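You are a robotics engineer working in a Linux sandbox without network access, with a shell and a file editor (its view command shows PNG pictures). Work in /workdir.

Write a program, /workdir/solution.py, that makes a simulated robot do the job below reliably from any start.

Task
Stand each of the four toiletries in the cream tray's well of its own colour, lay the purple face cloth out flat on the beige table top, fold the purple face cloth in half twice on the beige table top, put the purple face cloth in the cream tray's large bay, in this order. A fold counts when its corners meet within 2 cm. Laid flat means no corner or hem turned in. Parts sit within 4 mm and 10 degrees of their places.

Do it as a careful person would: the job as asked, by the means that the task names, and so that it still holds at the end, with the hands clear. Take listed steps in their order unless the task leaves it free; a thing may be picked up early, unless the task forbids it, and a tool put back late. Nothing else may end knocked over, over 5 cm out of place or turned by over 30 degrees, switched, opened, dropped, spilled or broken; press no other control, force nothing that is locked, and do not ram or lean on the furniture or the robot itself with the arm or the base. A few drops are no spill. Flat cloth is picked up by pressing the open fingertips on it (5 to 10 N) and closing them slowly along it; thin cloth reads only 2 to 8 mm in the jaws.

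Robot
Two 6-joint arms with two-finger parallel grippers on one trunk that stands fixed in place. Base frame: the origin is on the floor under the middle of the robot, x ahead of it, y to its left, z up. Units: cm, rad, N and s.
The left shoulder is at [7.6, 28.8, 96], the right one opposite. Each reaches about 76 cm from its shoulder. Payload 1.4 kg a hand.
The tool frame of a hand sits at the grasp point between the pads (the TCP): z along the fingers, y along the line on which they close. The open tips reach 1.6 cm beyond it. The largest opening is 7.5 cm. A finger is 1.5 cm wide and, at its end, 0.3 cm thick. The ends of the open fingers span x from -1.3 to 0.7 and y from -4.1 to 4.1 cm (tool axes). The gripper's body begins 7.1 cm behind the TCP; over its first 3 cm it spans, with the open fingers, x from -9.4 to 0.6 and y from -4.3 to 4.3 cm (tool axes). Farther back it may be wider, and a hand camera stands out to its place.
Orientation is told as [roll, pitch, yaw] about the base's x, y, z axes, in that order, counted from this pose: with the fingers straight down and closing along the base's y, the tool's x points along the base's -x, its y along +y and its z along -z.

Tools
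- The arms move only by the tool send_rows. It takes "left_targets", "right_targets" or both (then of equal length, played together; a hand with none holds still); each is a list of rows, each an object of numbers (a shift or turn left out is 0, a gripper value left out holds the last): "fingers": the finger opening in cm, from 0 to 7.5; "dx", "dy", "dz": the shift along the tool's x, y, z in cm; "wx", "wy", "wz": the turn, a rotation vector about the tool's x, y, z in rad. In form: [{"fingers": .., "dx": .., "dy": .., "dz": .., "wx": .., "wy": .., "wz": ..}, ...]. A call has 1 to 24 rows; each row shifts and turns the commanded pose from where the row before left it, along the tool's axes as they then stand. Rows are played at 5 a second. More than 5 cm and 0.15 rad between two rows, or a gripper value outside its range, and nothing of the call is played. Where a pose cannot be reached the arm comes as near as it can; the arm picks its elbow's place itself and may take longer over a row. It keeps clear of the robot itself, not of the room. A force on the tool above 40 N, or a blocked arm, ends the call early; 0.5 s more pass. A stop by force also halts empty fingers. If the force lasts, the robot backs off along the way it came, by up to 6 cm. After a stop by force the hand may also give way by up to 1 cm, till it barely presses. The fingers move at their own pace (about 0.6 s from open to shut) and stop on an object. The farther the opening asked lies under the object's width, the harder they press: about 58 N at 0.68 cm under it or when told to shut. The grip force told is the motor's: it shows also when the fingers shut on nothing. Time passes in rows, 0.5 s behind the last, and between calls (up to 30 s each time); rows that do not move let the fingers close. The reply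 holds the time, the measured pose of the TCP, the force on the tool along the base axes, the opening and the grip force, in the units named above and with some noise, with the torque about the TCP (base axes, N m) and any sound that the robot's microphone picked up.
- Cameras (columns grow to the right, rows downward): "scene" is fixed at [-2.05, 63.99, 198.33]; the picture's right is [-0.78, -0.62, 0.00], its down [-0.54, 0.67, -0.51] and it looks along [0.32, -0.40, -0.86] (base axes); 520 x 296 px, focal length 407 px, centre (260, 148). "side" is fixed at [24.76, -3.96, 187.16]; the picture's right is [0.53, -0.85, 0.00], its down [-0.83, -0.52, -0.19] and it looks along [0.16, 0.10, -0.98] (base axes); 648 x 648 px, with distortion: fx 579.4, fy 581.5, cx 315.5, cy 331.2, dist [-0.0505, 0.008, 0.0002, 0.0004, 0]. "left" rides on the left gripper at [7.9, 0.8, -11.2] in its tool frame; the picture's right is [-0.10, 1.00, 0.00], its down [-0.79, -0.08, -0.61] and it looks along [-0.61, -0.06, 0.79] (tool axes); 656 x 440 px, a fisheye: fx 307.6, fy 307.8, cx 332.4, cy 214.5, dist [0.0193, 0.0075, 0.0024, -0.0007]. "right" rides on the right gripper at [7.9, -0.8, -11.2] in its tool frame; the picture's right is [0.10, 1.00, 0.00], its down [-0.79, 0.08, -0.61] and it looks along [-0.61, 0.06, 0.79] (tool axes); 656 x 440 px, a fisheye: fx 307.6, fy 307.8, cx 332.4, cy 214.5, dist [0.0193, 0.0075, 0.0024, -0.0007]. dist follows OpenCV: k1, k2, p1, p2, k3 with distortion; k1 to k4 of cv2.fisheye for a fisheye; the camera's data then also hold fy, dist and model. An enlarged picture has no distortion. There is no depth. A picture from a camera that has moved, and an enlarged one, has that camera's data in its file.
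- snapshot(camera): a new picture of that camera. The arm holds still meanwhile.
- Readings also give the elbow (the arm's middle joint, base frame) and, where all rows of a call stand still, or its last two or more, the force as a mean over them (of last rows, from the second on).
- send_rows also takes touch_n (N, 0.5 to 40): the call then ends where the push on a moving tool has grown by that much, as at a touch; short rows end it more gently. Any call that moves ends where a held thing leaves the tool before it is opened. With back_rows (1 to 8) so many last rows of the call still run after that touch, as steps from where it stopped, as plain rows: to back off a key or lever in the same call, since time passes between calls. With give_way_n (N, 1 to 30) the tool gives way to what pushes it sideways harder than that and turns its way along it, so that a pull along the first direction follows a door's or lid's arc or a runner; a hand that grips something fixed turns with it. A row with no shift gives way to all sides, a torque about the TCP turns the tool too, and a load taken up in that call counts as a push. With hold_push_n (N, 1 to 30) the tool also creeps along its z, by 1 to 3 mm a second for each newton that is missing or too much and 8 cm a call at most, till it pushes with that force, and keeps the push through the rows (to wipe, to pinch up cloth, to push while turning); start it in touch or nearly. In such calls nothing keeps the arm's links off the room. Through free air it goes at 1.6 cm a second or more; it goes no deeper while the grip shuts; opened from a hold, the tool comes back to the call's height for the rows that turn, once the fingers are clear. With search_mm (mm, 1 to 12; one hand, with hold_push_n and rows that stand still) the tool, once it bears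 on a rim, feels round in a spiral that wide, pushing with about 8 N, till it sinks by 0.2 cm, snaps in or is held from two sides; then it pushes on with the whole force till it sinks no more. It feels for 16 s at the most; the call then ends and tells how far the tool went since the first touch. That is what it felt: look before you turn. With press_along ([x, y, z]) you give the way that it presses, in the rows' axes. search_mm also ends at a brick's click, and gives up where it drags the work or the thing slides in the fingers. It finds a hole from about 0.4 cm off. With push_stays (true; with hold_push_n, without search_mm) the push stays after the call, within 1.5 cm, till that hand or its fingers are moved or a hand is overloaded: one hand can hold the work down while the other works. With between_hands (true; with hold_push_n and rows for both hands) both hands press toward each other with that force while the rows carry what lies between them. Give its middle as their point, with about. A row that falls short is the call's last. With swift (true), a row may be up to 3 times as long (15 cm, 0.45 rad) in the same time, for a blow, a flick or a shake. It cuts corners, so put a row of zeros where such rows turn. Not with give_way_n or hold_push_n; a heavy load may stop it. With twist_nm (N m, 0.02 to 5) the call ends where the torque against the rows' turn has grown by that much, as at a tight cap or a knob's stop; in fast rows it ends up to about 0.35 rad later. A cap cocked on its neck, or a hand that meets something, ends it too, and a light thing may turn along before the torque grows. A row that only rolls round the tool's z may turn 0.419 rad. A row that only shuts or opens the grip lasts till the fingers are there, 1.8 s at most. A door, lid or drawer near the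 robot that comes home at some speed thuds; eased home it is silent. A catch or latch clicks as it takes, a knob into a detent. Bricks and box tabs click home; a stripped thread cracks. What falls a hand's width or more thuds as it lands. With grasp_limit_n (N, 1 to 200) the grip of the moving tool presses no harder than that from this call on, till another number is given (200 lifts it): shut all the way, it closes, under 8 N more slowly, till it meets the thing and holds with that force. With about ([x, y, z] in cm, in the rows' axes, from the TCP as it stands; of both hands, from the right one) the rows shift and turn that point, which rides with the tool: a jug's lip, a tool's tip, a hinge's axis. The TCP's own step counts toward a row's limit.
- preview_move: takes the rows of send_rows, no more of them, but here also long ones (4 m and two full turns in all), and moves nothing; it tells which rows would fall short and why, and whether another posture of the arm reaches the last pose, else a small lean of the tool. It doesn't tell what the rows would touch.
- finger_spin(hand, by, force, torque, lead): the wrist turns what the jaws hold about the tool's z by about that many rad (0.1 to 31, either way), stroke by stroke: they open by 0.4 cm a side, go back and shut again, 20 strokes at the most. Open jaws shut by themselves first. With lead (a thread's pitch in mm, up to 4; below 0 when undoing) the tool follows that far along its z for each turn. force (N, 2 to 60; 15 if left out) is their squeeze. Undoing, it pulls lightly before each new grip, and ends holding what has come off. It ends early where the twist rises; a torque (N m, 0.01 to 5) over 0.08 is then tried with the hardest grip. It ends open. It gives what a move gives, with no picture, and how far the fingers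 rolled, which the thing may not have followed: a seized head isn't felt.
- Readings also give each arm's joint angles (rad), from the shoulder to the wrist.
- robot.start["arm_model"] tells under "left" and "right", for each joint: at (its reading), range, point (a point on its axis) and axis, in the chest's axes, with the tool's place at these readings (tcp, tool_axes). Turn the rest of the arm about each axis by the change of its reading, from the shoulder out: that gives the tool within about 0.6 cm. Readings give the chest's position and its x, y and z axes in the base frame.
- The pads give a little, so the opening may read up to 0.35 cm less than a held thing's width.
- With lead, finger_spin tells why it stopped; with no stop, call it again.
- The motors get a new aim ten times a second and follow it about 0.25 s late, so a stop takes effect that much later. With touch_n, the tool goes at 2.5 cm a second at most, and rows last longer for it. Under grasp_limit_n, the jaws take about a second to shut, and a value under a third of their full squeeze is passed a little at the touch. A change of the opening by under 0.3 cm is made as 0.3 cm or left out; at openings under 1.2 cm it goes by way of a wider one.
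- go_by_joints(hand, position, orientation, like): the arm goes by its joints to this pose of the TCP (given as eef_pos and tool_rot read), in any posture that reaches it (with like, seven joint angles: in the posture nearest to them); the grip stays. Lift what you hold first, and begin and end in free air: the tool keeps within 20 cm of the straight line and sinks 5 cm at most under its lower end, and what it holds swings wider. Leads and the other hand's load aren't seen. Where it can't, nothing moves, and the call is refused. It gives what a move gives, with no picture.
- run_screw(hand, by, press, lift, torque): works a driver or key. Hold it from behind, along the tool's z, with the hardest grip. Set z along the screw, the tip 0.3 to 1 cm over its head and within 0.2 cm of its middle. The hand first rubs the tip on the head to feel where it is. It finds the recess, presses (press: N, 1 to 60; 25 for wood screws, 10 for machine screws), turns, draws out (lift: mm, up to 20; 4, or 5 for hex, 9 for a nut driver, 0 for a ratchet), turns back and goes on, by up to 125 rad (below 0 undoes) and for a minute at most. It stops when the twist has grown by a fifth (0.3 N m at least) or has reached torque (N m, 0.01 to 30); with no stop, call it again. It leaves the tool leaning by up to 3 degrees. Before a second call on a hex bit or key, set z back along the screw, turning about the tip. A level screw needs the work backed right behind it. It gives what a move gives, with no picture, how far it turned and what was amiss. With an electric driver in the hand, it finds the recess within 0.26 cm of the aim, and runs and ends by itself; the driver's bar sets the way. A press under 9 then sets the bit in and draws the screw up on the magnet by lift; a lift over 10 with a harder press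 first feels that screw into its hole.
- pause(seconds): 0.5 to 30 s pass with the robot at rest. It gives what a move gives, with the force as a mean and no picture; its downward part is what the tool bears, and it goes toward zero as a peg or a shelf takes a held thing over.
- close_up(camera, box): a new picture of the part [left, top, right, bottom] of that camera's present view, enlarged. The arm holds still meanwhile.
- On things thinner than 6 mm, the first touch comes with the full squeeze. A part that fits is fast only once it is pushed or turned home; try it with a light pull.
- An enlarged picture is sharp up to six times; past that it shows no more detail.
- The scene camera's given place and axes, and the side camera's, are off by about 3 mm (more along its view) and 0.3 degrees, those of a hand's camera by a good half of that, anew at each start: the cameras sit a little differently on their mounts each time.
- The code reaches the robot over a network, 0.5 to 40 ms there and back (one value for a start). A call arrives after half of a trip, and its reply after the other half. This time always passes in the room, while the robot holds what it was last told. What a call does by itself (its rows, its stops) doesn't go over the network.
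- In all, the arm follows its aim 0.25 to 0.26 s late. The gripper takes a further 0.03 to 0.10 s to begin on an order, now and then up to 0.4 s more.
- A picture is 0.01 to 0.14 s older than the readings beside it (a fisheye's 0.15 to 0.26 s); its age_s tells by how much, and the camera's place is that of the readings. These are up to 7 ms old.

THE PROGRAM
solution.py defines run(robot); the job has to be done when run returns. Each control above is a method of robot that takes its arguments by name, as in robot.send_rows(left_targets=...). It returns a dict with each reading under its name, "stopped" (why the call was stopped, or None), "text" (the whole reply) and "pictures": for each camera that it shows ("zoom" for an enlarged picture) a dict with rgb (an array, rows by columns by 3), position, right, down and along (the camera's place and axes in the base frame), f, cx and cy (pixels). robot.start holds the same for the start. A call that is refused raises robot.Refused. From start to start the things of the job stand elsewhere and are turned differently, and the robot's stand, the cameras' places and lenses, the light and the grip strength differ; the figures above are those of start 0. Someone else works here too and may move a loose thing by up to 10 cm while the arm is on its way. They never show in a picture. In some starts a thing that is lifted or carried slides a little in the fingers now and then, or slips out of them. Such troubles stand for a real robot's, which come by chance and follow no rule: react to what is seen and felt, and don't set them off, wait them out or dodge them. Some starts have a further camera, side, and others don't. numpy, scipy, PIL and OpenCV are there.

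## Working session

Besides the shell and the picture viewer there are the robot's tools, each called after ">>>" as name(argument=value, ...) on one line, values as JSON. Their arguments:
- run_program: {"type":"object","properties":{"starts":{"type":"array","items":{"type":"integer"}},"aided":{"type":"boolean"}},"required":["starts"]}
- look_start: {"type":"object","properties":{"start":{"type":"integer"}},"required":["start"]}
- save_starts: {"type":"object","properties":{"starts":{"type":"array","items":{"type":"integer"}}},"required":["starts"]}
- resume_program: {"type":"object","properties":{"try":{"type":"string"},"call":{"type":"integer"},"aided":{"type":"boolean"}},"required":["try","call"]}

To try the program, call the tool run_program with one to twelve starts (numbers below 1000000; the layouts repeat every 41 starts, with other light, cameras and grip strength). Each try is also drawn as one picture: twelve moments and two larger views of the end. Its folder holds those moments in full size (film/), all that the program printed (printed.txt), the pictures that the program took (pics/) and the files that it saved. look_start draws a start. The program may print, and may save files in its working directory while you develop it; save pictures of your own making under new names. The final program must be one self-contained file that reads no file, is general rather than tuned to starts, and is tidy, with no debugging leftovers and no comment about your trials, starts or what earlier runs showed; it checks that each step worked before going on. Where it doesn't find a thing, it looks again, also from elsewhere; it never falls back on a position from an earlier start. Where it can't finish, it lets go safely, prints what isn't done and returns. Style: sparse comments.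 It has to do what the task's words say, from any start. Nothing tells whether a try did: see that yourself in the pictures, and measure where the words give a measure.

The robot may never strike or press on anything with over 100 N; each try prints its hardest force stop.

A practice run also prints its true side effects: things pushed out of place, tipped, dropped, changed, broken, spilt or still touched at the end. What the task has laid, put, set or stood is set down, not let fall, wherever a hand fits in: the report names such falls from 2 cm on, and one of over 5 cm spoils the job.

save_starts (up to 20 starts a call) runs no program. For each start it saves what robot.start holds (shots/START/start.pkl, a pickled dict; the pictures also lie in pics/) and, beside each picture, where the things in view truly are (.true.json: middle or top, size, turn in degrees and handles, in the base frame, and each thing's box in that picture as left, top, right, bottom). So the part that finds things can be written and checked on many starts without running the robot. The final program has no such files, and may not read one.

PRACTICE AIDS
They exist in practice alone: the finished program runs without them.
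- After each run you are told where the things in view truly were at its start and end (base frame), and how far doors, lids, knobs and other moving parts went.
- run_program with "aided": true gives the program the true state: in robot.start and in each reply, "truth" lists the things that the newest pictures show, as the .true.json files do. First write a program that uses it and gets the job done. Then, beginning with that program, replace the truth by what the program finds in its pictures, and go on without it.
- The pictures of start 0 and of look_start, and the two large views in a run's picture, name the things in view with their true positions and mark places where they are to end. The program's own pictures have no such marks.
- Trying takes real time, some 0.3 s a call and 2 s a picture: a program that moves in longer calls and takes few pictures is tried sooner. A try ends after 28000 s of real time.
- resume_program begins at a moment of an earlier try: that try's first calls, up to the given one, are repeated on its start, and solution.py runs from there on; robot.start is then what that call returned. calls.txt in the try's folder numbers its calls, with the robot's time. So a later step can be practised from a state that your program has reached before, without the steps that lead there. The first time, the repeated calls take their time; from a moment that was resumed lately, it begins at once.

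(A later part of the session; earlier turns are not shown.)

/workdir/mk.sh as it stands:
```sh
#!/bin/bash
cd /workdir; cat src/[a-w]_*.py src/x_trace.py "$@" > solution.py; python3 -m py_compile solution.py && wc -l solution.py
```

```bash
cd /workdir && cat src/l_job.py src/y_full.py src/y_lab.py src/x_trace.py
```

```text
class RedTray:
    """Slides the emptied red tray out of the cloth's way, and back."""

    def __init__(self, hands):
        self.hands, self.bot, self.world = hands, hands.bot, hands.world
        self.home, self.slides = None, 0

    def make_room(self, outline):
        """Slides the tray toward the table's edge or along it, if the cloth's place gains by that; tells whether it did."""
        world = self.world
        if 'red' not in world.known or self.slides > 5:
            return False
        pose = world.pose('red')
        self.home = pose if self.home is None else self.home
        score, square = best_place(self.bot, pose)[0], pose[2] - wrap(pose[2], np.pi / 2)
        limit = min(world.pose('table')[1] - TABLE_SIZE[1] / 2 + 4.8, pose[1])
        goals = [[pose[0], y, square] for y in np.linspace(pose[1], limit, 6)[1:]] + [[x, pose[1], square] for x in (64, 67)]
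        gains = [(best_place(self.bot, goal)[0] - score - 0.015 * norm(goal - pose), goal) for goal in np.array(goals)
                 if all(box_distance(within(at, outline.ring), RED_HALF).min() > 0 for at in np.linspace(pose, goal, 8)[1:]) and self.grips(goal)]
        gain, goal = max(gains, key=lambda g: g[0], default=(0, None))
        if gain > 0.45:
            self.slides += 1
            self.slide(goal)
        return gain > 0.45

    def put_back(self):
        """True once the tray is seen where it stood."""
        if self.home is None:
            return True
        self.bot.watch({self.bot.right: self.world.pose('red')[:2]})
        pose = self.world.pose('red')
        if norm(pose[:2] - self.home[:2]) < 2.0 and abs(wrap(pose[2] - self.home[2], np.pi / 2)) < 0.2:
            return True
        self.slide(self.home)
        return False

    def grips(self, goal):
        """(cost, place on the rim, tool axes) for each grip that can slide the tray to `goal`."""
        world, options = self.world, []
        for outward in circle(4):
            rim = outward * (RED_HALF - 0.25)
            spots = [(placed(at, rim), at[:2] - placed(at, outward)) for at in (world.pose('red'), goal)]
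            if min(world.on_table(xy) for xy, _ in spots) > 3:
                options += [(cost + 0.5 * spots[0][1][1], rim, R) for cost, R in self.hands.edge_axes(self.bot.right, spots, 3.0, ignore=['red'])]
        return options

    def slide(self, goal):
        bot, hands, world, arm = self.bot, self.hands, self.world, self.bot.right
        pose = world.pose('red')
        goal = np.r_[goal[:2], pose[2] + wrap(goal[2] - pose[2], np.pi / 2)]
        _, rim, R = min(self.grips(goal), key=lambda option: option[0], default=[None] * 3)
        if rim is None:
            raise Trouble('the red tray cannot be gripped')
        view = hands.hover({arm: (placed(pose, rim), R)})[arm]
        seen = world.pose('red')
        if norm(seen[:2] - pose[:2]) > 2 or abs(seen[2] - pose[2]) > 0.2:
            raise Trouble('the red tray has moved')
        xy = placed(seen, rim)
        bot.play({arm: [by_tip(lifted(xy, z), R) for z in (77.5, 75.5, 74.5)]}, step=2.0, fingers=3.0, rest=1)
        bot.grip([arm], 0.0)
        trace('rim', bot, arm.opening, arm.tip, xy, view.confirms)
        if not 0.1 < arm.opening < 1.2:
            raise Trouble('the fingers missed the red tray')
        grip, z = within(seen, arm.tip), arm.tip[2] + 0.15
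        way = [by_tip(lifted(placed(at, grip), z), turn((at[2] - seen[2]) * UP) @ R) for at in np.linspace(seen, goal, 6)[1:]]
        bot.play({arm: way}, step=1.5, rest=2)
        world.put('red', goal)
        hands.release([arm])
        bot.look(arm)


class Cloth:
    """Takes the cloth from flat over the two folds into the bay, and starts over where a look shows a step has failed."""

    def __init__(self, bot, centre):
        self.bot, self.world, self.hands = bot, bot.world, ClothHands(bot)
        self.flattener, self.folder, self.tray = Flattener(self.hands), Folder(self.hands), RedTray(self.hands)
        self.centre = centre
        self.folds, self.open_corners = 0, np.zeros((0, 2))

    def look(self):
        z = TABLE_Z + 0.3
        outline = None if self.centre is None else self.hands.observe(self.centre, z)
        views = self.bot.scan()
        while outline is None:
            view = next(views, None)
            if view is None:
                raise Hopeless('the cloth is not found')
            glimpse = Outline([view], view.origin, 60)
            if glimpse.found:
                outline = self.hands.observe(glimpse.centre, z)
        self.centre = outline.centre
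        return outline

    @staticmethod
    def folds_shown(outline):
        """How often the cloth is folded in half, if its outline is a clean rectangle of such a size; else None."""
        corners, gaps = outline.box()
        lengths = np.sort(norm(corners - np.roll(corners, 1, 0)))
        whole, half = np.abs(lengths - CLOTH_SIDE) < 1.5, np.abs(lengths - CLOTH_SIDE / 2 - 0.5) < 1.6
        trace('shape', None, lengths, gaps, outline.area / CLOTH_SIDE ** 2)
        if whole.all() and gaps.max() < 0.9 and outline.area > 0.95 * CLOTH_SIDE ** 2:
            return 0
        if half[:2].all() and whole[2:].all() and gaps.max() < 1.6:
            return 1
        return 2 if half.all() and gaps.max() < 1.8 else None

    def in_bay(self, outline):
        local = within(self.world.pose('kit'), outline.centre) - [BAY_X, 0]
        return abs(local[0]) < 5 and abs(local[1]) < 10

    def step(self):
        """Does the next thing; True once the cloth lies folded in the bay."""
        self.hands.let_go()
        outline = self.look()
        shown, corners = self.folds_shown(outline), outline.box()[0]
        if self.folds == 2 and self.in_bay(outline):
            return True
        if shown == 0:
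            grips = self.folder.first_fold_grips(outline)
            if grips:
                self.folds = 1
                self.open_corners = self.folder.first_fold(outline, grips)
                self.centre = (outline.centre + self.open_corners.mean(0)) / 2
                return False
        if shown == 1 and self.folds:
            plans = self.folder.second_fold_plans(corners)
            if plans:
                self.folds = 2
                self.open_corners = self.folder.second_fold(plans[0])
                self.centre = (outline.centre + plans[0][4].mean(0)) / 2
                return False
        if shown == 2 and self.folds == 2:
            plans = self.folder.stow_plans(corners, self.open_corners[0])
            if plans:
                self.folder.stow(plans[0])
                self.centre = placed(self.world.pose('kit'), [BAY_X, 0])
                return False
        if self.tray.make_room(outline):
            return False
        stacked = self.folds == 2 and outline.area < 0.42 * CLOTH_SIDE ** 2
        if self.folds:
            self.flattener.own_corners, self.folds = self.open_corners, 0
        place = best_place(self.bot, self.world.pose('red') if 'red' in self.world.known else None)[1]
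        self.centre = self.flattener.advance(outline, place, stacked)
        return False


def persist(step, tries):
    """Repeats a step till it reports its work done."""
    for _ in range(tries):
        try:
            if step():
                return True
        except (Trouble, ValueError, IndexError, np.linalg.LinAlgError) as trouble:
            trace('trouble', None, trouble)
        except Hopeless as reason:
            print(reason)
            break
    return False


def run(robot):
    spy(robot)
    bot = Bot(robot)
    try:
        job = Toiletries(bot)
        persist(lambda: job.survey() or True, 2)
        say('found', job.world.loose, job.world.leaflet)
        if persist(job.step, 20):
            say('BOTTLES', _S['calls'], truth_bottles())
            cloth = Cloth(bot, np.median(job.cloth, 0) if len(job.cloth) else None)
            print('cloth', persist(cloth.step, 12), 'tray', persist(cloth.tray.put_back, 4))
        bot.park(*bot.arms)
    except Exception:
        print(traceback.format_exc()[-600:])
    print('filled', len(bot.world.filled), _S['t'], _S['calls'], round(time.time() - _S['t0']))


def run(robot):
    k = variant()
    bot = revive(robot, '036_start6', 31); L, Rr = bot.arms
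    cloth = Cloth(bot, np.array([35.5, -7.0])); hands, folder = cloth.hands, cloth.folder
    order = (2, 1, 0, 3)
    try:
        o = cloth.look(); box = o.box()[0]; cloth.folds_shown(o)
        plans = folder.stow_plans(box, np.array([28, -15.0])) + folder.stow_plans(box, np.array([43, 0.0]))
        want = [[0, 1], [1, 0], [0, -1], [-1, 0]][k]
        say([(round(p[0], 2), p[1].name, p[3].round(1).tolist(), p[6].round(1).tolist()) for p in plans])
        plan = [p for p in plans if p[3] @ want > 0.8][0]
        folder.stow(plan)
        cloth.centre = placed(bot.world.pose('kit'), [BAY_X, 0]); o = cloth.look(); cloth.folds_shown(o)
        say('END', want, *own(order))
    except Exception:
        print(traceback.format_exc()[-300:])


import pickle, time, traceback
_log = open('log.txt', 'w') if __name__ != '__main__' else None
_S = dict(t=0, n=0, T={}, t0=time.time(), calls=0)
np.set_printoptions(suppress=True, linewidth=200, precision=2)
NAMES = dict(blue='shower gel bottle', orange='shampoo bottle', pink='hand cream jar', green='deodorant stick')


def say(*a):
    _log.write('%5.1f ' % _S['t'] + ' '.join(str(round(x, 2) if isinstance(x, float) else x) for x in a) + '\n'); _log.flush()


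def spy(robot):
    for name in ('send_rows', 'snapshot', 'pause', 'close_up'):
        def wrapped(_f=getattr(robot, name), **k):
            r = _f(**k); _S['calls'] += 1
            for t in r.get('truth', []): _S['T'][t['name']] = t
            _S['t'] = r.get('time_s', _S['t'])
            return r
        setattr(robot, name, wrapped)
    for t in robot.start.get('truth', []): _S['T'][t['name']] = t


def draw(o,C=None,size=300,half=24,marks=()):
    g=np.stack(np.meshgrid(np.linspace(half,-half,size),np.linspace(half,-half,size)),-1)[...,::-1]+o.centre
    im=np.zeros((size,size,3))
    for v in o.views[::-1]:
        s=v.at(v.raw,lifted(g,74.3));ok=np.isfinite(s[...,0])&((v.at(v.hidden,lifted(g,74.3))<.5)|(im.sum(2)==0));im[ok]=s[ok]
    im=im.astype(np.uint8).copy();px=lambda p:tuple(((half-(np.array(p)[:2]-o.centre))[::-1]*size/2/half).astype(int).tolist())
    for p,s in zip(o.ring[::3],o.seen[::3]):im[min(max(px(p)[1],0),size-1),min(max(px(p)[0],0),size-1)]=(0,255,0) if s else (255,0,0)
    for c in o.corners:cv2.circle(im,px(c.at),3,(0,255,255),1);cv2.putText(im,'%.0f'%(10*c.squareness),px(c.at-3*c.inward),0,.4,(0,0,0),1)
    if C is not None:
        for i,p in enumerate(C):cv2.circle(im,px(p),2,(255,255,0),-1);cv2.putText(im,str(i),px(np.array(p[:2])+[.5,-.7]),0,.35,(255,255,0),1)
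    for p in marks:cv2.drawMarker(im,px(p),(255,0,0),1,8,1)
    return im


def corners():
    return np.array(_S['T']['purple face cloth']['own_corners']) if 'purple face cloth' in _S['T'] else None


def keep(im, tag):
    _S['k'] = _S.get('k', 0) + 1
    cv2.imwrite('c%02d_%s.png' % (_S['k'], tag), np.ascontiguousarray(im[:, :, ::-1]))
    return _S['k']


def trace(kind, bot, *a):
    if kind == 'send':
        rows, reply = a
        say('  send', _S['calls'], [(m.name[0], len(r), m.pose[0].round(2).tolist(), m.opening, m.force.round().tolist()) for m, r in rows.items()], (bot.stopped or '')[:110])
    elif kind == 'look':
        arm, v = a; _S['n'] += 1; W = bot.world
        pickle.dump(dict(x=W.x, known=W.known, filled=W.filled, loose=W.loose, leaflet=W.leaflet, cov=W.cov, slack=arm.slack, calls=_S['calls'], origin=v.origin, axes=v.axes, tint=v.tint, arm=arm.name, pose=arm.pose, held=arm.held,
                         pic=dict(rgb=cv2.imencode('.jpg', v.raw[:, :, ::-1], [1, 97])[1], f=v.focal[0], fy=v.focal[1], cx=v.centre[0], cy=v.centre[1], dist=v.dist), T=_S['T']), open('v%03d.pkl' % _S['n'], 'wb'))
        say(' look', _S['n'], arm.name, [len(g[1]) for g in v.fit.lines], v.confirms, 'kit', W.pose('kit'), 'red', W.pose('red'), 'sl', np.degrees(arm.slack).round(1), 'real', round(time.time() - _S['t0']))
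    elif kind == 'load':
        arm, v, foot, axis, share = a; c = arm.held[0]; t = _S['T'].get(NAMES[c]); k = _S['T'].get('cream shower kit tray')
        seat = placed(bot.world.pose('kit'), well(c)); extra = ''
        if t and k: extra = 'true', np.array(t['centre'][:2]) - placed(np.r_[k['centre'][:2], rad(k['yaw'])], well(c)), t.get('foot_top_z'), t.get('tilt')
        say(' load', c, 'off', foot[:2] - seat, 'z', foot[2], 'tilt', np.degrees(axis[:2]), 'moved', foot - arm.load()[1], 'share', share, *extra)
    elif kind == 'outline':
        o = a[0]; k = keep(draw(o, corners()), 'o'); t = _S['T'].get('purple face cloth', {})
        pickle.dump(dict(ring=o.ring, seen=o.seen, T=t, views=list(range(_S['n'] - len(o.views) + 1, _S['n'] + 1)), centre=o.centre), open('o%02d.pkl' % k, 'wb'))
        say('OUTLINE', k, 'seen', o.seen.mean(), 'area', o.area / CLOTH_SIDE ** 2, 'open', t.get('lies_open'), t.get('own_corners'), 'call', _S['calls'])
    elif kind == 'close':
        arm, o, old, c = a
        if o.found:
            o.centre = old.at; k = keep(draw(o, corners(), half=8, marks=[old.at]), 'n')
        say(' close', arm.name, _S.get('k'), 'shift', c and c.at - old.at, c and c.squareness, 'true', corners() is not None and norm(corners()[:, :2] - (c or old).at).min())
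    elif kind == 'pinch':
        say(' PINCH', [(m.name[0], m.opening, (m.tip - lifted(xy, 0)).round(1).tolist(), m.force.round().tolist(), round(math.degrees(facing(R))), round(math.degrees(math.acos(min(1, -R[2, 2]))))) for m, (xy, R) in a[0].items()])
    elif kind == 'under':
        arm, o, end, c = a
        if o.found:
            o.centre = end; keep(draw(o, corners(), half=8, marks=[end]), 'u')
        say(' under', arm.name, _S.get('k'), 'shift', c and c.at - end, c and c.squareness, 'true', cs())
    elif kind == 'laid':
        say(' laid', [(m.name[0], (m.tip - lifted(xy, 0)).round(1).tolist()) for m, xy in a[0].items()], cs())
    elif kind == 'lower':
        say(' LOWER', _S['calls'], [(m.name[0], l and round(float(l), 2), round(float(a[1][m]), 1), m.opening) for m, l in a[0].items()], 'view', _S['n'], cs())
    elif kind == 'scoop':
        arm, shift, R = a
        say(' SCOOP', arm.name, arm.opening, 'shift', shift, 'facing', round(math.degrees(facing(R))), 'lean', round(math.degrees(math.acos(min(1, -R[2, 2])))), arm.force.round(), cs())
    elif kind == 'trouble':
        say('TROUBLE', _S['calls'], str(a[0])[:150], '' if isinstance(a[0], Trouble) else traceback.format_exc()[-900:])
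    else:
        say(kind, _S['calls'], *a)


def cs():
    c = corners()
    return None if c is None else c.round(1).tolist()


def truth_bottles():
    k = _S['T'].get('cream shower kit tray')
    return k and {c: ((np.array(_S['T'][n]['centre'][:2]) - placed(np.r_[k['centre'][:2], rad(k['yaw'])], well(c))).round(1).tolist(), _S['T'][n]['foot_top_z'][0]) for c, n in NAMES.items()}


def film(robot, centre, half=22, tag='f', cam=None):
    cam = cam or ('side' if _S.get('side', True) else 'scene')
    if cam not in _S:
        try:
            _S[cam] = robot.snapshot(camera=cam)['pictures'][cam]
        except robot.Refused:
            _S['side'] = False
            return film(robot, centre, half, tag)
    p = _S[cam]
    d = lifted(centre, 77) - p['position']; z = d @ p['along']
    u, v, s = p['cx'] + p['f'] * (d @ p['right']) / z, p['cy'] + p['f'] * (d @ p['down']) / z, p['f'] * half / z
    h, w = p['rgb'].shape[:2]
    im = robot.close_up(camera=cam, box=[int(max(u - s, 0)), int(max(v - s, 0)), int(min(u + s, w)), int(min(v + s, h))])['pictures']['zoom']['rgb']
    k = keep(cv2.resize(im, None, fx=400 / max(im.shape), fy=400 / max(im.shape), interpolation=cv2.INTER_AREA), tag)
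    say('FILM', k, {a: b for a, b in _S['T'].get('purple face cloth', {}).items() if a not in ('name', 'corners')})


def revive(robot, run, call=10 ** 9):
    import glob
    spy(robot)
    robot.start['pictures'] = pickle.load(open('/workdir/shots/0/start.pkl', 'rb'))['pictures']
    bot = Bot(robot); W = bot.world
    ds = [pickle.load(open(f, 'rb')) for f in sorted(glob.glob('/workdir/runs/%s/v*.pkl' % run))]
    d = [d for d in ds if d.get('calls', 0) <= call][-1]
    W.x, W.known, W.filled, W.loose, W.leaflet = d['x'], d['known'], d['filled'], d.get('loose', {}), d.get('leaflet')
    W.cov = d.get('cov', np.diag(np.square(([0.002] * 6 + [0.002] * 3 + [0.1] * 3) * 2 + [0.1, 0.1, 0.001] + [0.1, 0.1, 0.005] * 2)))
    for arm in bot.arms:
        arm.tint = [e['tint'] for e in ds if e['arm'] == arm.name][0]
    return bot


def spread4():
    c = corners()[:, :2]
    D = np.sort([norm(a - b) for a, b in itertools.combinations(c, 2)])
    return D.round(1).tolist()


def variant():
    import os
    for k in range(1000):
        try:
            os.mkdir('/workdir/view/lock%d' % k)
            return k
        except FileExistsError:
            pass


def layers(order, way):
    """corners L1..L4 relative to L1: (u away from the robot, v outward, z)"""
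    c = corners()[list(order)]; d = c[:, :2] - c[0, :2]; u = left_of(way) * np.sign(left_of(way)[0])
    return 'L1', c[0].round(1).tolist(), 'L2..4', np.c_[d @ u, d @ way, c[:, 2]][1:].round(1).tolist(), 'spread', spread4()[-1]


def zoom_dump(bot, arm, view, c, half=4.5, tag='z'):
    uv = view.project(c); h = half * view.focal[0] / norm(c - view.origin)
    box = np.clip([uv[0] - h, uv[1] - h, uv[0] + h, uv[1] + h], 0, [656, 440] * 2).astype(int).tolist()
    z = bot.robot.close_up(camera=arm.name, box=box)['pictures']['zoom']
    _S['k'] = _S.get('k', 0) + 1
    pickle.dump(dict(rgb=cv2.imencode('.png', z['rgb'][:, :, ::-1])[1], f=z['f'], cx=z['cx'], cy=z['cy'], origin=view.origin, axes=view.axes, C=corners(), at=c, tint=view.tint, tag=tag, view=_S['n']), open('z%02d.pkl' % _S['k'], 'wb'))
    return z


def own(order):
    """like layers, in the frame of the stack's own lower sheet is not known: distances only"""
    c = corners()[list(order)]
    return {'%d%d' % (i + 1, j + 1): round(float(norm(c[i, :2] - c[j, :2])), 1) for i, j in itertools.combinations(range(4), 2)}, c.round(1).tolist()
```

```bash
cd /workdir && cat src/e_arm.py src/f_bot.py
```

```text
def hand_shape(opening):
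    """Balls (x, y, z, radius) that cover the hand, in tool axes."""
    balls = [(x, side * (opening / 2 + 0.08 * back), 1.6 - back, 0.3) for back in (0.3, 1.6, 3.1, 4.6, 6.1, 7.6)
             for x in np.linspace(0.4, -0.9 - 0.5 * back, 2 + int(back / 2.5)) for side in (-1, 1)]
    balls += [(x, y, -8.1, 1.0) for x in np.linspace(-8.4, -0.4, 5) for y in np.linspace(-3.6, 3.6, 5)]
    balls += [(x, y, -11.5, 2.2) for x in (-7.4, -4.4, -1.4) for y in (-4, 0, 4)]
    return np.array(balls + [(-4.1, 0, -15, 4.5), (-4.1, 0, -21, 5), (3.5, 0, -13, 2), (7.9, 0, -11.2, 2.8)])


class Arm:
    """One arm's readings, and where its hand truly is once the joint offsets are allowed for."""
    GIVE = np.array([0, 0.24, 0.17, 0.45, 1.2, 0]) / 1000

    def __init__(self, name, start, world):
        self.name, self.world = name, world
        self.kin = Kinematics(start['arm_model'][name], np.array(start['chest position']))
        self.slack, self.tint, self.held, self.aim = np.zeros(6), None, None, None
        # The offsets tilt the hand but leave its grasp point true at a pose in the middle of the reach.
        self.middle = self.kin.inverse(lifted(self.kin.base + [33, 0], 90), DOWN)[0]
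        p, _, points, axes = self.kin.forward(self.middle)
        self.zeroing, self.middle_sag = np.cross(axes, p - points).T, self.sag(self.middle)
        self.read(start)

    def read(self, reply):
        n = self.name
        self.read_p = np.array(reply[n + '_eef_pos'], float)
        self.read_R = Rotation.from_euler('xyz', reply[n + '_tool_rot']).as_matrix() @ DOWN
        self.read_q = np.array(reply[n + '_joint angles'])[Kinematics.JOINTS]
        self.opening = reply[n + '_opening']
        self.force = np.array(reply.get(n + '_mean force', reply[n + '_contact_force']))

    def sag(self, q):
        """How far the hand's weight bends each joint."""
        p, R, points, axes = self.kin.forward(q)
        return self.GIVE * (np.cross(UP, p + R @ [-2, 0, -13] - points) * axes).sum(1)

    def error(self, q, offsets, slack):
        """The shift and turn from the pose that is read at these joint angles to the true one."""
        true = q + offsets + slack + self.sag(q) - self.middle_sag
        p, R, _, _ = self.kin.forward(np.array([q, true, self.middle, self.middle + offsets]))
        return p[1] - p[0] - (p[3] - p[2]), R[1] @ R[0].T

    def corrected(self, offsets, slack):
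        shift, rotation = self.error(self.read_q, offsets, slack)
        return self.read_p + shift, rotation @ self.read_R

    @property
    def pose(self):
        return self.corrected(self.world.offsets(self.name), self.slack)

    @property
    def tip(self):
        p, R = self.pose
        return p + R @ TIP

    def joints(self):
        return self.kin.refine(*self.pose, self.read_q, 3)[0]

    def heading(self, p):
        return bearing(np.asarray(p)[..., :2] - self.kin.base)

    def as_read(self, p, R):
        """What the readings will be when the hand truly has this pose."""
        offsets = self.world.offsets(self.name)
        q, margin = self.kin.inverse(p, R)
        shift, rotation = self.error(q - offsets if margin > -0.5 else self.read_q, offsets, self.slack)
        return p - shift, rotation.T @ R

    def load(self):
        colour, foot, axis = self.held
        p, R = self.pose
        return colour, p + R @ foot, R @ axis

    def hold(self, colour, foot, axis):
        p, R = self.pose
        self.held = colour, R.T @ (foot - p), R.T @ axis

    def holds(self):
        """Whether the fingers still have the toiletry, if only by its cap."""
        return self.opening > 2 * TOILETRIES[self.held[0]][0] * CAP_SHARE - 0.5

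    def balls(self, q, opening):
        p, R, joints, _ = self.kin.forward(q)
        shape = hand_shape(opening)
        forearm = joints[..., 3:4, :] + (joints[..., 2:3, :] - joints[..., 3:4, :]) * np.linspace(0, 1, 5)[:, None]
        centres = np.concatenate([p[..., None, :] + shape[:, :3] @ flipped(R), forearm], -2)
        return centres, np.r_[shape[:, 3], [4.5] * 5]

    def solve(self, p, R, elbow):
        """Joint angles for these poses, and which of them are within easy reach."""
        q, margin = self.kin.inverse(p, R)
        read = q - self.world.offsets(self.name)
        free = np.minimum(read - self.kin.range[:, 0], self.kin.range[:, 1] - read).min(-1)
        return q, (np.minimum(margin, free) > 0.04) & (q[..., 2] > elbow)

    def gaps(self, q, opening, ignore=(), flying=False):
        """The clearance of hand and forearm. When `flying`, the fingertips and the load must keep off the table too."""
        centres, radii = self.balls(q, opening)
        gaps = self.world.clearance(centres, ignore) - radii
        gaps = np.where((radii > 0.5) | flying, np.minimum(gaps, centres[..., 2] - radii - TABLE_Z), gaps).min(-1)
        stand = np.maximum(centres[..., 0] - PLATE[0], centres[..., 2] - PLATE[2]) - radii
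        gaps = np.where(stand.min(-1) > 1.2, gaps, np.minimum(gaps, -1))
        if flying and self.held:
            p, R = self.kin.forward(q)[:2]
            hull = p[..., None, :] + cylinder(*self.held, 0) @ flipped(R)
            gaps = np.minimum(gaps, np.minimum(self.world.clearance(hull, ignore), hull[..., 2] - TABLE_Z - 1).min(-1))
        return gaps

    def room(self, p, R, opening, ignore=(), elbow=0.8, flying=False):
        """The clearance at these poses; far below zero where they are out of easy reach."""
        q, good = self.solve(p, R, elbow)
        room = np.full(good.shape, -99.0)
        if good.any():
            room[good] = self.gaps(q[good], opening, ignore, flying)
        return room

    def column(self, q, levels):
        """Joint angles that raise the hand from `q` to each level, drawn in and leaned out only as the reach demands."""
        p, R = self.kin.forward(q)[:2]
        pull, lean = (a.ravel() for a in np.meshgrid([0, 0.7, 1.5, 2.5, 4, 6, 8, 11, 14, 18], rad([0, 6, 14, 25])))
        out = lifted(toward(self.heading(p)), 0)
        raised, good = self.solve(lifted(p - pull[:, None] * out, 0) + levels[:, None, None] * UP,
                                  turn(lean[:, None] * np.cross(out, UP)) @ R, 0.7)
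        best = np.where(good, pull + 25 * lean, np.inf).argmin(1)
        column = [q]
        for k, level in enumerate(levels):
            column.append(raised[k, best[k]] if level > p[2] + 0.3 and good[k].any() else column[-1])
        return np.array(column[1:])

    def route(self, p, R, opening, step):
        """Poses that lead to the goal as low as there is room for; None if every way is blocked."""
        goal, margin = self.kin.inverse(p, R)
        if margin < -0.05:
            return None
        levels = min(self.pose[0][2], p[2]) + np.array([0, 1.2, 2.5, 4, 5.5, 7.5, 9.5, 12, 14.5, 17, 20, 23])
        ends = [self.column(q, np.minimum(levels, 103)) for q in (self.joints(), goal)]
        tucked = [np.tile(self.kin.inverse(lifted(self.kin.base + 15 * toward(a), 99), tool(a))[0], (len(levels), 1))
                  for a in (self.heading(self.pose[0]), self.heading(p))]
        for stops in (ends, ends[:1] + tucked + ends[1:]):
            grid = np.concatenate([np.linspace(a, b, 2 + int(np.abs(b - a).max() / 0.035))[:-1] for a, b in zip(stops, stops[1:])] + [ends[1][None]])
            places, axes = self.kin.forward(grid)[:2]
            way = cheapest_way(places, self.gaps(grid, opening, flying=True), 0.04 if self.held else 0.004)
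            if way:
                return thinned([(places[node], axes[node]) for node in way[:-1]] + [(p, R)], step)
        return None


def cheapest_way(places, gaps, dread):
    """Nodes (stage, level) through a grid of hand places, from the foot of its first column to the foot of its last."""
    risk = np.maximum(2.6 - gaps, 0) ** 2 + dread * (places[..., 2] - TABLE_Z) + 1e6 * (gaps < 0.25)
    climb = [0.25 * (places[i, :, 2] - places[i, 0, 2]) + np.cumsum(np.maximum(min(gaps[i, 0], 0.5) - 0.3 - gaps[i], 0)) * fear
             for i, fear in ((0, 100), (-1, 1e6))]
    total, came = climb[0] + np.minimum(risk[0], 30), []
    levels = np.arange(len(total))
    for stage in risk[1:]:
        options = total + np.where(np.abs(levels[:, None] - levels) > 1, np.inf, 0.15 * np.abs(levels[:, None] - levels))
        came.append(options.argmin(1))
        total = options.min(1) + stage
    total += climb[1]
    if total.min() > 1e5:
        return None
    way = [total.argmin()]
    for before in came[::-1]:
        way.insert(0, before[way[0]])
    return [(0, k) for k in range(way[0])] + list(enumerate(way)) + [(len(came), k) for k in range(way[-1] - 1, -1, -1)]


def rows_between(a, b, step):
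    return max(norm(b[0] - a[0]) / step, norm(rotvec(a[1].T @ b[1])) / 0.14)


def thinned(poses, step):
    """Leaves out the poses that one straight row passes anyway."""
    kept = poses[:1]
    for pose, following in zip(poses[1:], poses[2:]):
        stray = norm(np.cross(pose[0] - kept[-1][0], unit(following[0] - kept[-1][0])))
        if rows_between(kept[-1], following, step) > 0.97 or stray > 0.4:
            kept.append(pose)
    return kept[1:] + poses[-1:]


class Trouble(Exception):
    """A step did not work; the caller looks again and has another try."""


class Hopeless(Exception):
    """Further tries would not help."""


class Bot:
    """Moves the hands to true poses and takes corrected pictures."""

    def __init__(self, robot):
        pictures = robot.start['pictures']
        self.room_views = [FixedView(pictures[name]) for name in ('scene', 'side') if name in pictures]
        self.robot, self.world = robot, World(find_table(self.room_views))
        self.left, self.right = self.arms = [Arm(n, robot.start, self.world) for n in ('left', 'right')]
        self.stopped, self.forced = None, False

    def other(self, arm):
        return self.right if arm is self.left else self.left

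    def send(self, rows, **options):
        try:
            reply = self.robot.send_rows(**{arm.name + '_targets': r for arm, r in rows.items()}, **options)
        except self.robot.Refused as refusal:
            raise Trouble(f'refused: {refusal}')
        for arm in self.arms:
            arm.read(reply)
        self.stopped = reply['stopped'] or next((str(v) for k, v in reply.items() if 'out of reach' in k), None)
        self.forced = bool(reply['stopped']) and 'held thing' not in self.stopped
        trace('send', self, rows, reply)
        return self.stopped is None

    def play(self, paths, step=4.0, fingers=None, rest=0, press=False, **options):
        """Runs the hands together through lists of poses. With `press` the next move starts from this one's aim."""
        aims = {arm: [arm.aim or (arm.read_p, arm.read_R)] + [arm.as_read(*pose) for pose in path] for arm, path in paths.items()}
        rows = {arm: [] for arm in aims}
        for i in range(max(map(len, aims.values())) - 1):
            legs = {arm: (a[min(i, len(a) - 1)], a[min(i + 1, len(a) - 1)]) for arm, a in aims.items()}
            need = max(rows_between(a, b, step) for a, b in legs.values())
            for arm, (a, b) in legs.items():
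                p, R = blend(a, b, np.linspace(0, 1, math.ceil(need) + 1)) if need > 0.003 else ([], [])
                for k in range(len(p) - 1):
                    values = np.r_[R[k].T @ (p[k + 1] - p[k]), rotvec(R[k].T @ R[k + 1])]
                    rows[arm].append(dict(zip(('dx', 'dy', 'dz', 'wx', 'wy', 'wz'), values.tolist())))
        for arm, r in rows.items():
            r += [{} for _ in range(max(rest, not r))]
            if fingers is not None:
                r[0]['fingers'] = float(fingers)
            arm.aim = None
        for i in range(0, len(r), 24):
            if not self.send({arm: r[i:i + 24] for arm, r in rows.items()}, **options):
                return False
        for arm in aims:
            arm.aim = aims[arm][-1] if press else None
        return True

    def move(self, arm, p, R=None, **options):
        return self.play({arm: [(np.asarray(p, float), arm.pose[1] if R is None else R)]}, **options)

    def rise(self, heights, **options):
        """Raises hands to these heights, {arm: z}."""
        paths = {}
        for arm, z in heights.items():
            levels = np.linspace(arm.pose[0][2], z, 2 + int(max(z - arm.pose[0][2], 0) / 2.4))[1:]
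            paths[arm] = list(zip(*arm.kin.forward(arm.column(arm.joints(), levels))[:2]))
        return self.play(paths, **options)

    def grip(self, arms, opening, rest=1):
        self.send({arm: [{'fingers': float(opening)}] + [{} for _ in range(rest)] for arm in arms})

    def go(self, goals, fingers=None, rest=1):
        """Takes hands to poses in free air along planned ways; one after the other if they hinder each other."""
        def astray(arm):
            return norm(arm.pose[0] - goals[arm][0]) > 2.0 or norm(rotvec(arm.pose[1].T @ goals[arm][1])) > 0.15

        cramped = fingers is not None and any(arm.gaps(arm.joints(), fingers) < 1 and fingers > arm.opening + 0.3 for arm in goals)
        for attempt, arms in enumerate([list(goals)] + [[arm] for arm in goals] * 2):
            if attempt and not astray(arms[0]):
                continue
            step = 3.0 if any(arm.held for arm in arms) else 4.6
            paths = {arm: arm.route(*goals[arm], max(arm.opening, 0 if cramped else fingers or 0), step) for arm in arms}
            for arm, path in paths.items():
                arm.slack = np.zeros(6)
                if path is None:
                    raise Trouble(f'no free way for the {arm.name} hand')
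            self.play(paths, step, None if cramped else fingers, rest)
            if self.forced or any(arm.held and not arm.holds() for arm in arms):
                raise Trouble(f'stopped on the way: {self.stopped}')
        if any(astray(arm) for arm in goals):
            raise Trouble(f'a hand falls short: {self.stopped}')
        if cramped:
            self.grip(goals, fingers, 2)

    def settle(self, arm, p, R, within=0.1):
        """Repeats a short move till the soft joints have got there."""
        for _ in range(4):
            self.move(arm, p, R, step=2.5, rest=1)
            if norm(arm.pose[0] - p) < within or self.stopped:
                break

    def park(self, *arms):
        goals = {}
        for arm in arms:
            heading = 1.0 * np.sign(arm.kin.base[1])
            p = lifted(arm.kin.base + 19 * toward(heading), 99.0)
            if norm(arm.pose[0] - p) > 3:
                goals[arm] = p, tool(heading)
        if goals:
            self.go(goals, rest=0)

    def make_way(self, arm, *places):
        other = self.other(arm)
        if any(np.sign(other.kin.base[1]) * (other.pose[0][1] - p[1]) < 32 for p in places):
            self.park(other)

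    def look(self, arm):
        view = View(self.robot.snapshot(camera=arm.name)['pictures'][arm.name], arm.tint)
        arm.tint = view.tint
        other = self.other(arm)
        view.hidden |= view.behind(*other.balls(other.joints(), other.opening))
        self.world.digest(arm, view)
        trace('look', self, arm, view)
        return view

    def lookout(self, arm, target, turned=0.0, ahead=14.0, height=98.0):
        """A free pose whose camera has `target` in plain view, about `ahead` cm in front of it."""
        heading = arm.heading(target)
        yaw, lean, away, z = (a.ravel() for a in np.meshgrid(heading + turned + rad([0, -20, 20, -45, 45, -70, 70]), rad([0, 15, 30]),
                                                             [ahead, ahead + 6, ahead + 13, ahead + 21], [height, height - 4]))
        R = tool(yaw, lean)
        p = lifted(target[:2] - toward(yaw) * (away + 20 * lean)[:, None], z) - (R @ CAMERA) * [1, 1, 0]
        cost = np.abs(yaw - heading - turned) + lean + (away - ahead) / 10 + (height - z) / 10
        cost[arm.room(p, R, 7.5, flying=True) < 2] = np.inf
        if not np.isfinite(cost.min()):
            raise Trouble(f'no place to look from for the {arm.name} hand')
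        return p[cost.argmin()], R[cost.argmin()]

    def watch(self, targets, turned=0.0, ahead=14.0):
        """Views of places on the table, {arm: xy}."""
        goals = {arm: self.lookout(arm, np.asarray(xy, float), turned, ahead) for arm, xy in targets.items()}
        if len(goals) == 2 and norm(goals[self.left][0] - goals[self.right][0]) < 30:
            return [view for arm in goals for view in self.watch({arm: targets[arm]}, turned, ahead)]
        if len(goals) == 1:
            self.make_way(*goals.keys(), *(g[0] for g in goals.values()))
        self.go(goals, None if any(arm.held for arm in goals) else 7.5, rest=2)
        return [self.look(arm) for arm in goals]

    def scan(self, first=(), turned=0.0):
        """Views of the places `first`, then of all the table, one after another."""
        right_edge = self.world.pose('table')[1] - TABLE_SIZE[1] / 2
        columns = right_edge + np.array([14, 36, 58, 80, 100])
        for x, y in [xy[:2] for xy in first] + [(38, y) for y in columns] + [(60, y) for y in columns[::-1]]:
            try:
                yield from self.watch({self.left if y > 3 else self.right: [x, y]}, turned)
            except Trouble:
                continue
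```

```bash
cd /workdir && ls -d view/lock* ; ./mk.sh src/y_lab.py; cat dev/ev.sh; cat src/b_view.py
```

```text
view/lock0
2401 solution.py
#!/bin/bash
# events of a run without sends and looks: ev.sh RUN [pattern]
grep -vE '^ *[0-9.]+ +(send|look|slid|load|seated|close|stretch) ' /workdir/runs/$1/log.txt | sed -e 's/np.float64//g; s/array//g' | grep -E "${2:-.}" | cut -c1-${W:-170}


def blur(image, sigma):
    return cv2.GaussianBlur(image.astype(np.float32), (0, 0), sigma)


def sample(image, uv):
    """Values at pixel places; NaN outside the picture."""
    uv = np.asarray(uv)
    flat = (np.atleast_2d(uv.reshape(-1, 2) if uv.ndim < 3 else uv.reshape(-1, uv.shape[-2], 2)) - 0.5).astype(np.float32)
    flat = flat if flat.ndim == 3 else flat[None]
    values = cv2.remap(image.astype(np.float32, copy=False), flat[..., 0], flat[..., 1], cv2.INTER_LINEAR,
                       borderMode=cv2.BORDER_CONSTANT, borderValue=[float('nan')] * 4)
    return values.reshape(uv.shape[:-1] + image.shape[2:])


def grown(mask, pixels):
    disc = cv2.getStructuringElement(cv2.MORPH_ELLIPSE, (2 * abs(pixels) + 1,) * 2)
    return (cv2.dilate if pixels > 0 else cv2.erode)(mask.astype(np.uint8), disc) > 0


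def blobs(mask, least):
    labels, count = ndimage.label(mask)
    sizes = np.bincount(labels.ravel(), minlength=count + 1)
    return [labels == k for k in np.argsort(-sizes) if k and sizes[k] >= least]


class FixedView:
    """A picture of a camera that stands in the room."""

    def __init__(self, picture):
        self.raw, self.picture = picture['rgb'], picture
        self.hidden = np.zeros(self.raw.shape[:2], bool)

    def at(self, image, points):
        p = self.picture
        d = (points - p['position']) @ np.array([p[k] for k in ('right', 'down', 'along')]).T
        a = d[..., :2] / np.maximum(d[..., 2:], 1)
        bend = 1 + p.get('dist', [0])[0] * np.minimum(norm(a), 1)[..., None] ** 2
        return sample(image, [p['cx'], p['cy']] + p['f'] * a * bend)


class View:
    """A picture of a hand's fisheye, with its colours balanced on the table top."""
    HUES = {'red': (345, 12, 0.42), 'orange': (12, 42, 0.42), 'green': (115, 175, 0.3), 'blue': (205, 236, 0.48),
            'purple': (243, 285, 0.25), 'pink': (300, 345, 0.22)}

    def __init__(self, picture, tint=None):
        self.raw = picture['rgb']
        self.focal = np.array([picture['f'], picture['fy']])
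        self.centre = np.array([picture['cx'], picture['cy']])
        self.dist = picture['dist']
        self.origin = self.read_origin = np.array(picture['position'], float)
        self.axes = self.read_axes = np.array([picture[k] for k in ('right', 'down', 'along')], float).T
        self.balance(tint)
        outline = np.array([[90, 440], [100, 290], [235, 135], [430, 135], [565, 290], [575, 440]], np.int32)
        self.by_fingers = cv2.fillPoly(np.zeros(self.grey.shape, np.uint8), [outline], 1) > 0
        self.gripper = grown(self.by_fingers & (self.value < 85) & (self.saturation < 0.45), 3)
        self.hidden = self.gripper.copy()

    def balance(self, tint):
        smooth = blur(self.raw, 0.7)
        grid = np.stack(np.meshgrid(np.arange(27.0, 60), np.arange(-15.0, 70)), -1)
        v = sample(smooth, self.project(lifted(grid, TABLE_Z))).reshape(-1, 3)
        v = v[v[:, 1] > 80]
        v = v[(v[:, 1] > 1.04 * v[:, 2]) & (v[:, 1] > 0.75 * v[:, 0]) & (v[:, 1] < 1.1 * v[:, 0])]
        level = np.median(v[:, 1]) if len(v) > 50 else 180.0
        if tint is None:
            v = v[v.max(1) < 235]
            tint = np.median(v / v[:, 1:2], 0)
        self.tint = tint
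        self.rgb = (smooth * (160 / (level * tint))).astype(np.float32)
        self.grey = self.rgb.mean(2)
        soft = blur(self.rgb, 0.9)
        self.hue, self.saturation, self.value = cv2.split(cv2.cvtColor(soft, cv2.COLOR_RGB2HSV))
        self.coolness = (soft[..., 2] - soft[..., :2].mean(2)) / (self.value + 1)
        self.plain = (self.saturation < 0.25) & (self.value > 75)
        self.table = self.plain & (self.coolness > -0.16) & (self.coolness < np.where(smooth.max(2) > 228, 0.12, 0.055))

    def covered(self, points):
        hull = cv2.convexHull(self.project(points).astype(np.int32))
        return cv2.fillConvexPoly(np.zeros(self.grey.shape, np.uint8), hull, 1) > 0

    def behind(self, centres, radii):
        """The pixels that these balls cover."""
        mask, offset = np.zeros(self.grey.shape, np.uint8), centres - self.origin
        for uv, size, facing in zip(self.project(centres), radii / norm(offset), unit(offset) @ self.axes[:, 2]):
            if facing > 0.2:
                cv2.circle(mask, tuple(uv.astype(int).tolist()), int(1.15 * size * self.focal[0]) + 4, 1, -1)
        return mask > 0

    def colour(self, name):
        low, high, least = self.HUES[name]
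        return ((self.hue - low) % 360 < (high - low) % 360) & (self.saturation > least) & (self.value > 35)

    def project(self, points):
        d = (np.asarray(points, float) - self.origin) @ self.axes
        r = norm(d[..., :2]) + 1e-9
        t = np.arctan2(r, d[..., 2])
        return self.centre + self.focal * d[..., :2] * (t * self.bend(np.minimum(t, 1.5)) / r)[..., None]

    def bend(self, t):
        return 1 + t * t * np.polyval(self.dist[::-1], t * t)

    def local_rays(self, uv):
        a = (np.asarray(uv, float) - self.centre) / self.focal
        r = norm(a) + 1e-9
        t = r
        for _ in range(6):
            t = r / self.bend(t)
        return np.concatenate([a * (np.sin(t) / r)[..., None], np.cos(t)[..., None]], -1)

    def rays(self, uv):
        return self.local_rays(uv) @ self.axes.T

    def on_plane(self, uv, z):
        d = self.rays(uv)
        return self.origin[:2] + d[..., :2] * ((z - self.origin[2]) / np.minimum(d[..., 2], -0.02))[..., None]

    def at(self, image, points):
        return sample(image, self.project(points))

    def zoom(self, points):
        """How many pixels count as one at these points: more where they are very near."""
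        return np.clip(18 / norm(points - self.origin), 1, 3)

    def edges(self, image, points, outward, reach, least, ridge=0.0):
        """Looks within `reach` pixels of each point, along `outward`, for the steepest fall of the image,
        or for a bright line `ridge` cm wide. Gives the pixels and which of them were found."""
        uv, zoom = self.project(points), self.zoom(points)
        along = (self.project(points + 0.01 * outward) - uv) / 0.01
        way, steps = unit(along) * zoom[:, None], np.arange(-reach - 9, reach + 9.1, 0.5)
        profile = sample(image, uv[:, None] + way[:, None] * steps[:, None])
        seen = np.isfinite(profile).all(1)
        profile = np.nan_to_num(profile)
        if ridge:
            index = np.arange(len(steps))
            side = np.clip(np.round(2 * ridge * norm(along) / zoom), 4, 16).astype(int)[:, None]
            a, b = (profile - np.take_along_axis(profile, np.clip(index + s * side, 0, index[-1]), 1) for s in (1, -1))
            response = ndimage.gaussian_filter1d(np.minimum(a, b) / 2 + (a + b) / 4, 1.5, axis=1)
        else:
            response = -ndimage.gaussian_filter1d(profile, 1.5, axis=1, order=1) * 2
        best = np.where(np.abs(steps) <= reach, response, -1e9).argmax(1)
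        a, b, c = (response[np.arange(len(best)), best + k] for k in (-1, 0, 1))
        shift = steps[best] + 0.25 * np.clip((a - c) / np.minimum(a - 2 * b + c, -1e-9), -1, 1)
        return uv + way * shift[:, None], seen & (b > least) & (b >= np.maximum(a, c))
```

>>> resume_program(try="036_start6", call=242, aided=true)

```text
start 6: the program ran to its end; ended at 428 s after 18 calls; force stops 0; side effects: none; picture: runs/039_start6/film.png
truly, at the start (base frame, cm): cream shower kit tray middle [43.0, 37.5, 75.7], turned -79.0 degrees; shower gel bottle middle [40.8, -32.5, 79.8], turned -90.0 degrees; shampoo bottle middle [40.9, -24.5, 79.3], turned -90.0 degrees; hand cream jar middle [32.9, -24.4, 76.9], turned -90.0 degrees; deodorant stick middle [32.8, -32.4, 78.1], turned -90.0 degrees; purple face cloth middle [61.6, -26.5, 75.9], its own corners [[61.2, -25.7, 74.2], [68.8, -16.4, 74.3], [60.4, -35.8, 74.3], [46.8, -27.6, 74.4]], 36% lying open; beige table top top [59.5, 18.0, 74.0], turned -90.0 degrees; cream tray's large bay top [42.2, 41.7, 74.4], turned -79.0 degrees; glass cleaner trigger middle [39.4, -58.6, 108.2], turned to -0.0 degrees (shut 0.0, open 20.0); glass cleaner spray middle [42.8, -59.0, 99.0], turned -6.0 degrees; descaler trigger middle [40.1, -69.2, 108.2], turned to -0.0 degrees (shut 0.0, open 20.0); descaler spray middle [43.4, -68.5, 99.0], turned 13.0 degrees; sanitiser trigger middle [52.4, -57.8, 108.2], turned to -0.0 degrees (shut 0.0, open 20.0); sanitiser spray middle [55.8, -58.1, 99.0], turned -5.0 degrees; red toiletry tray middle [36.9, -28.5, 74.6], turned -90.0 degrees; degreaser trigger middle [53.0, -67.6, 108.2], turned to -0.0 degrees (shut 0.0, open 20.0)
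truly, at the end (base frame, cm): cream shower kit tray middle [43.0, 37.5, 75.7], turned -79.0 degrees; shower gel bottle middle [55.9, 29.8, 79.8], turned 4.0 degrees; shampoo bottle middle [48.6, 28.3, 79.3], turned -9.0 degrees; hand cream jar middle [41.2, 27.0, 76.9], turned -91.0 degrees; deodorant stick middle [33.6, 25.6, 78.1], turned -1.0 degrees; purple face cloth middle [42.6, 41.0, 75.9], its own corners [[39.5, 32.9, 75.4], [36.1, 33.5, 75.7], [33.5, 35.8, 76.1], [38.8, 34.1, 76.7]], 25% lying open; beige table top top [59.5, 18.0, 74.0], turned -90.0 degrees; cream tray's large bay top [42.2, 41.7, 74.4], turned -79.0 degrees; glass cleaner trigger middle [39.4, -58.6, 108.2], turned to -0.0 degrees (shut 0.0, open 20.0); glass cleaner spray middle [42.8, -59.0, 99.0], turned -6.0 degrees; descaler spray middle [43.4, -68.5, 99.0], turned 13.0 degrees; red toiletry tray middle [36.9, -28.5, 74.6], turned -90.0 degrees; sanitiser trigger middle [52.4, -57.8, 108.2], turned to -0.0 degrees (shut 0.0, open 20.0); sanitiser spray middle [55.8, -58.1, 99.0], turned -5.0 degrees; degreaser trigger middle [53.0, -67.6, 108.2], turned to -0.0 degrees (shut 0.0, open 20.0); toilet gel bottle middle [44.7, -78.9, 97.4], turned 15.0 degrees
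truly, parts that move: glass cleaner trigger turns from 0 (shut) to 20 (open) degrees: -0 at the start, -0 to -0 on the way, -0 at the end; descaler trigger turns from 0 (shut) to 20 (open) degrees: -0 at the start, -0 to -0 on the way, -0 at the end; sanitiser trigger turns from 0 (shut) to 20 (open) degrees: -0 at the start, -0 to -0 on the way, -0 at the end; degreaser trigger turns from 0 (shut) to 20 (open) degrees: -0 at the start, -0 to -0 on the way, -0 at the end
```

```bash
cd /workdir && W=330 dev/ev.sh 039_start6; ls runs/039_start6 runs/039_start6/film
```

```text
397.2 OUTLINE 1 seen 1.0 area 0.29 open 0.27 [[29.7, -15.6, 75.5], [28.2, -15.0, 75.7], [28.2, -14.4, 74.5], [29.5, -14.2, 76.6]] call 3
397.2 shape 3 [14.35 15.57 16.21 17.28] [1.02 0.84 0.99 1.  ] 0.29
397.2 [((0.63), 'left', [1.0, 0.0], [1.0, 0.2]), ((0.63), 'left', [1.0, 0.0], [-1.0, -0.2]), ((1.31), 'left', [1.0, 0.0], [-0.2, 1.0]), ((0.69), 'left', [-0.0, -1.0], [1.0, 0.2]), ((0.69), 'left', [-0.0, -1.0], [-1.0, -0.2]), ((1.2), 'left', [-1.0, -0.1], [1.0, 0.2]), ((1.2), 'left', [-1.0, -0.1], [-1.0, -0.2]), ((1.37), 'left',
410.2  SCOOP left 0.86 shift -0.26 facing -89 lean 0 [-2.  2.  9.] [[30.9, -15.6, 76.8], [29.4, -14.4, 76.5], [29.7, -13.2, 75.6], [31.2, -14.0, 78.2]]
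421.9  laid [('l', [0.9, 0.2, 76.6])] [[40.9, 33.3, 78.7], [39.1, 34.4, 79.0], [40.0, 34.9, 77.6], [41.1, 35.1, 79.8]]
427.8 OUTLINE 2 seen 0.96 area 0.27 open 0.25 [[39.5, 32.9, 75.4], [36.1, 33.5, 75.7], [33.5, 35.8, 76.1], [38.8, 34.1, 76.7]] call 18
427.8 shape 18 [12.02 15.43 15.72 17.98] [1.13 0.05 2.06 0.65] 0.27
427.8 END [1, 0] {'12': 3.5, '13': 6.7, '14': 5.6, '23': 3.5, '24': 2.8, '34': 1.4} [[33.5, 35.8, 76.1], [36.1, 33.5, 75.7], [39.5, 32.9, 75.4], [38.8, 34.1, 76.7]]
runs/039_start6:
c01_o.png
c02_o.png
calls.txt
film
film.png
log.txt
o01.pkl
o02.pkl
pics
printed.txt
solution.py
v001.pkl
v002.pkl
v003.pkl
v004.pkl
v005.pkl

runs/039_start6/film:
00_393s.png
01_393s.png
02_393s.png
03_418s.png
04_418s.png
05_418s.png
06_418s.png
07_418s.png
08_418s.png
09_428s.png
10_428s.png
11_428s.png
```

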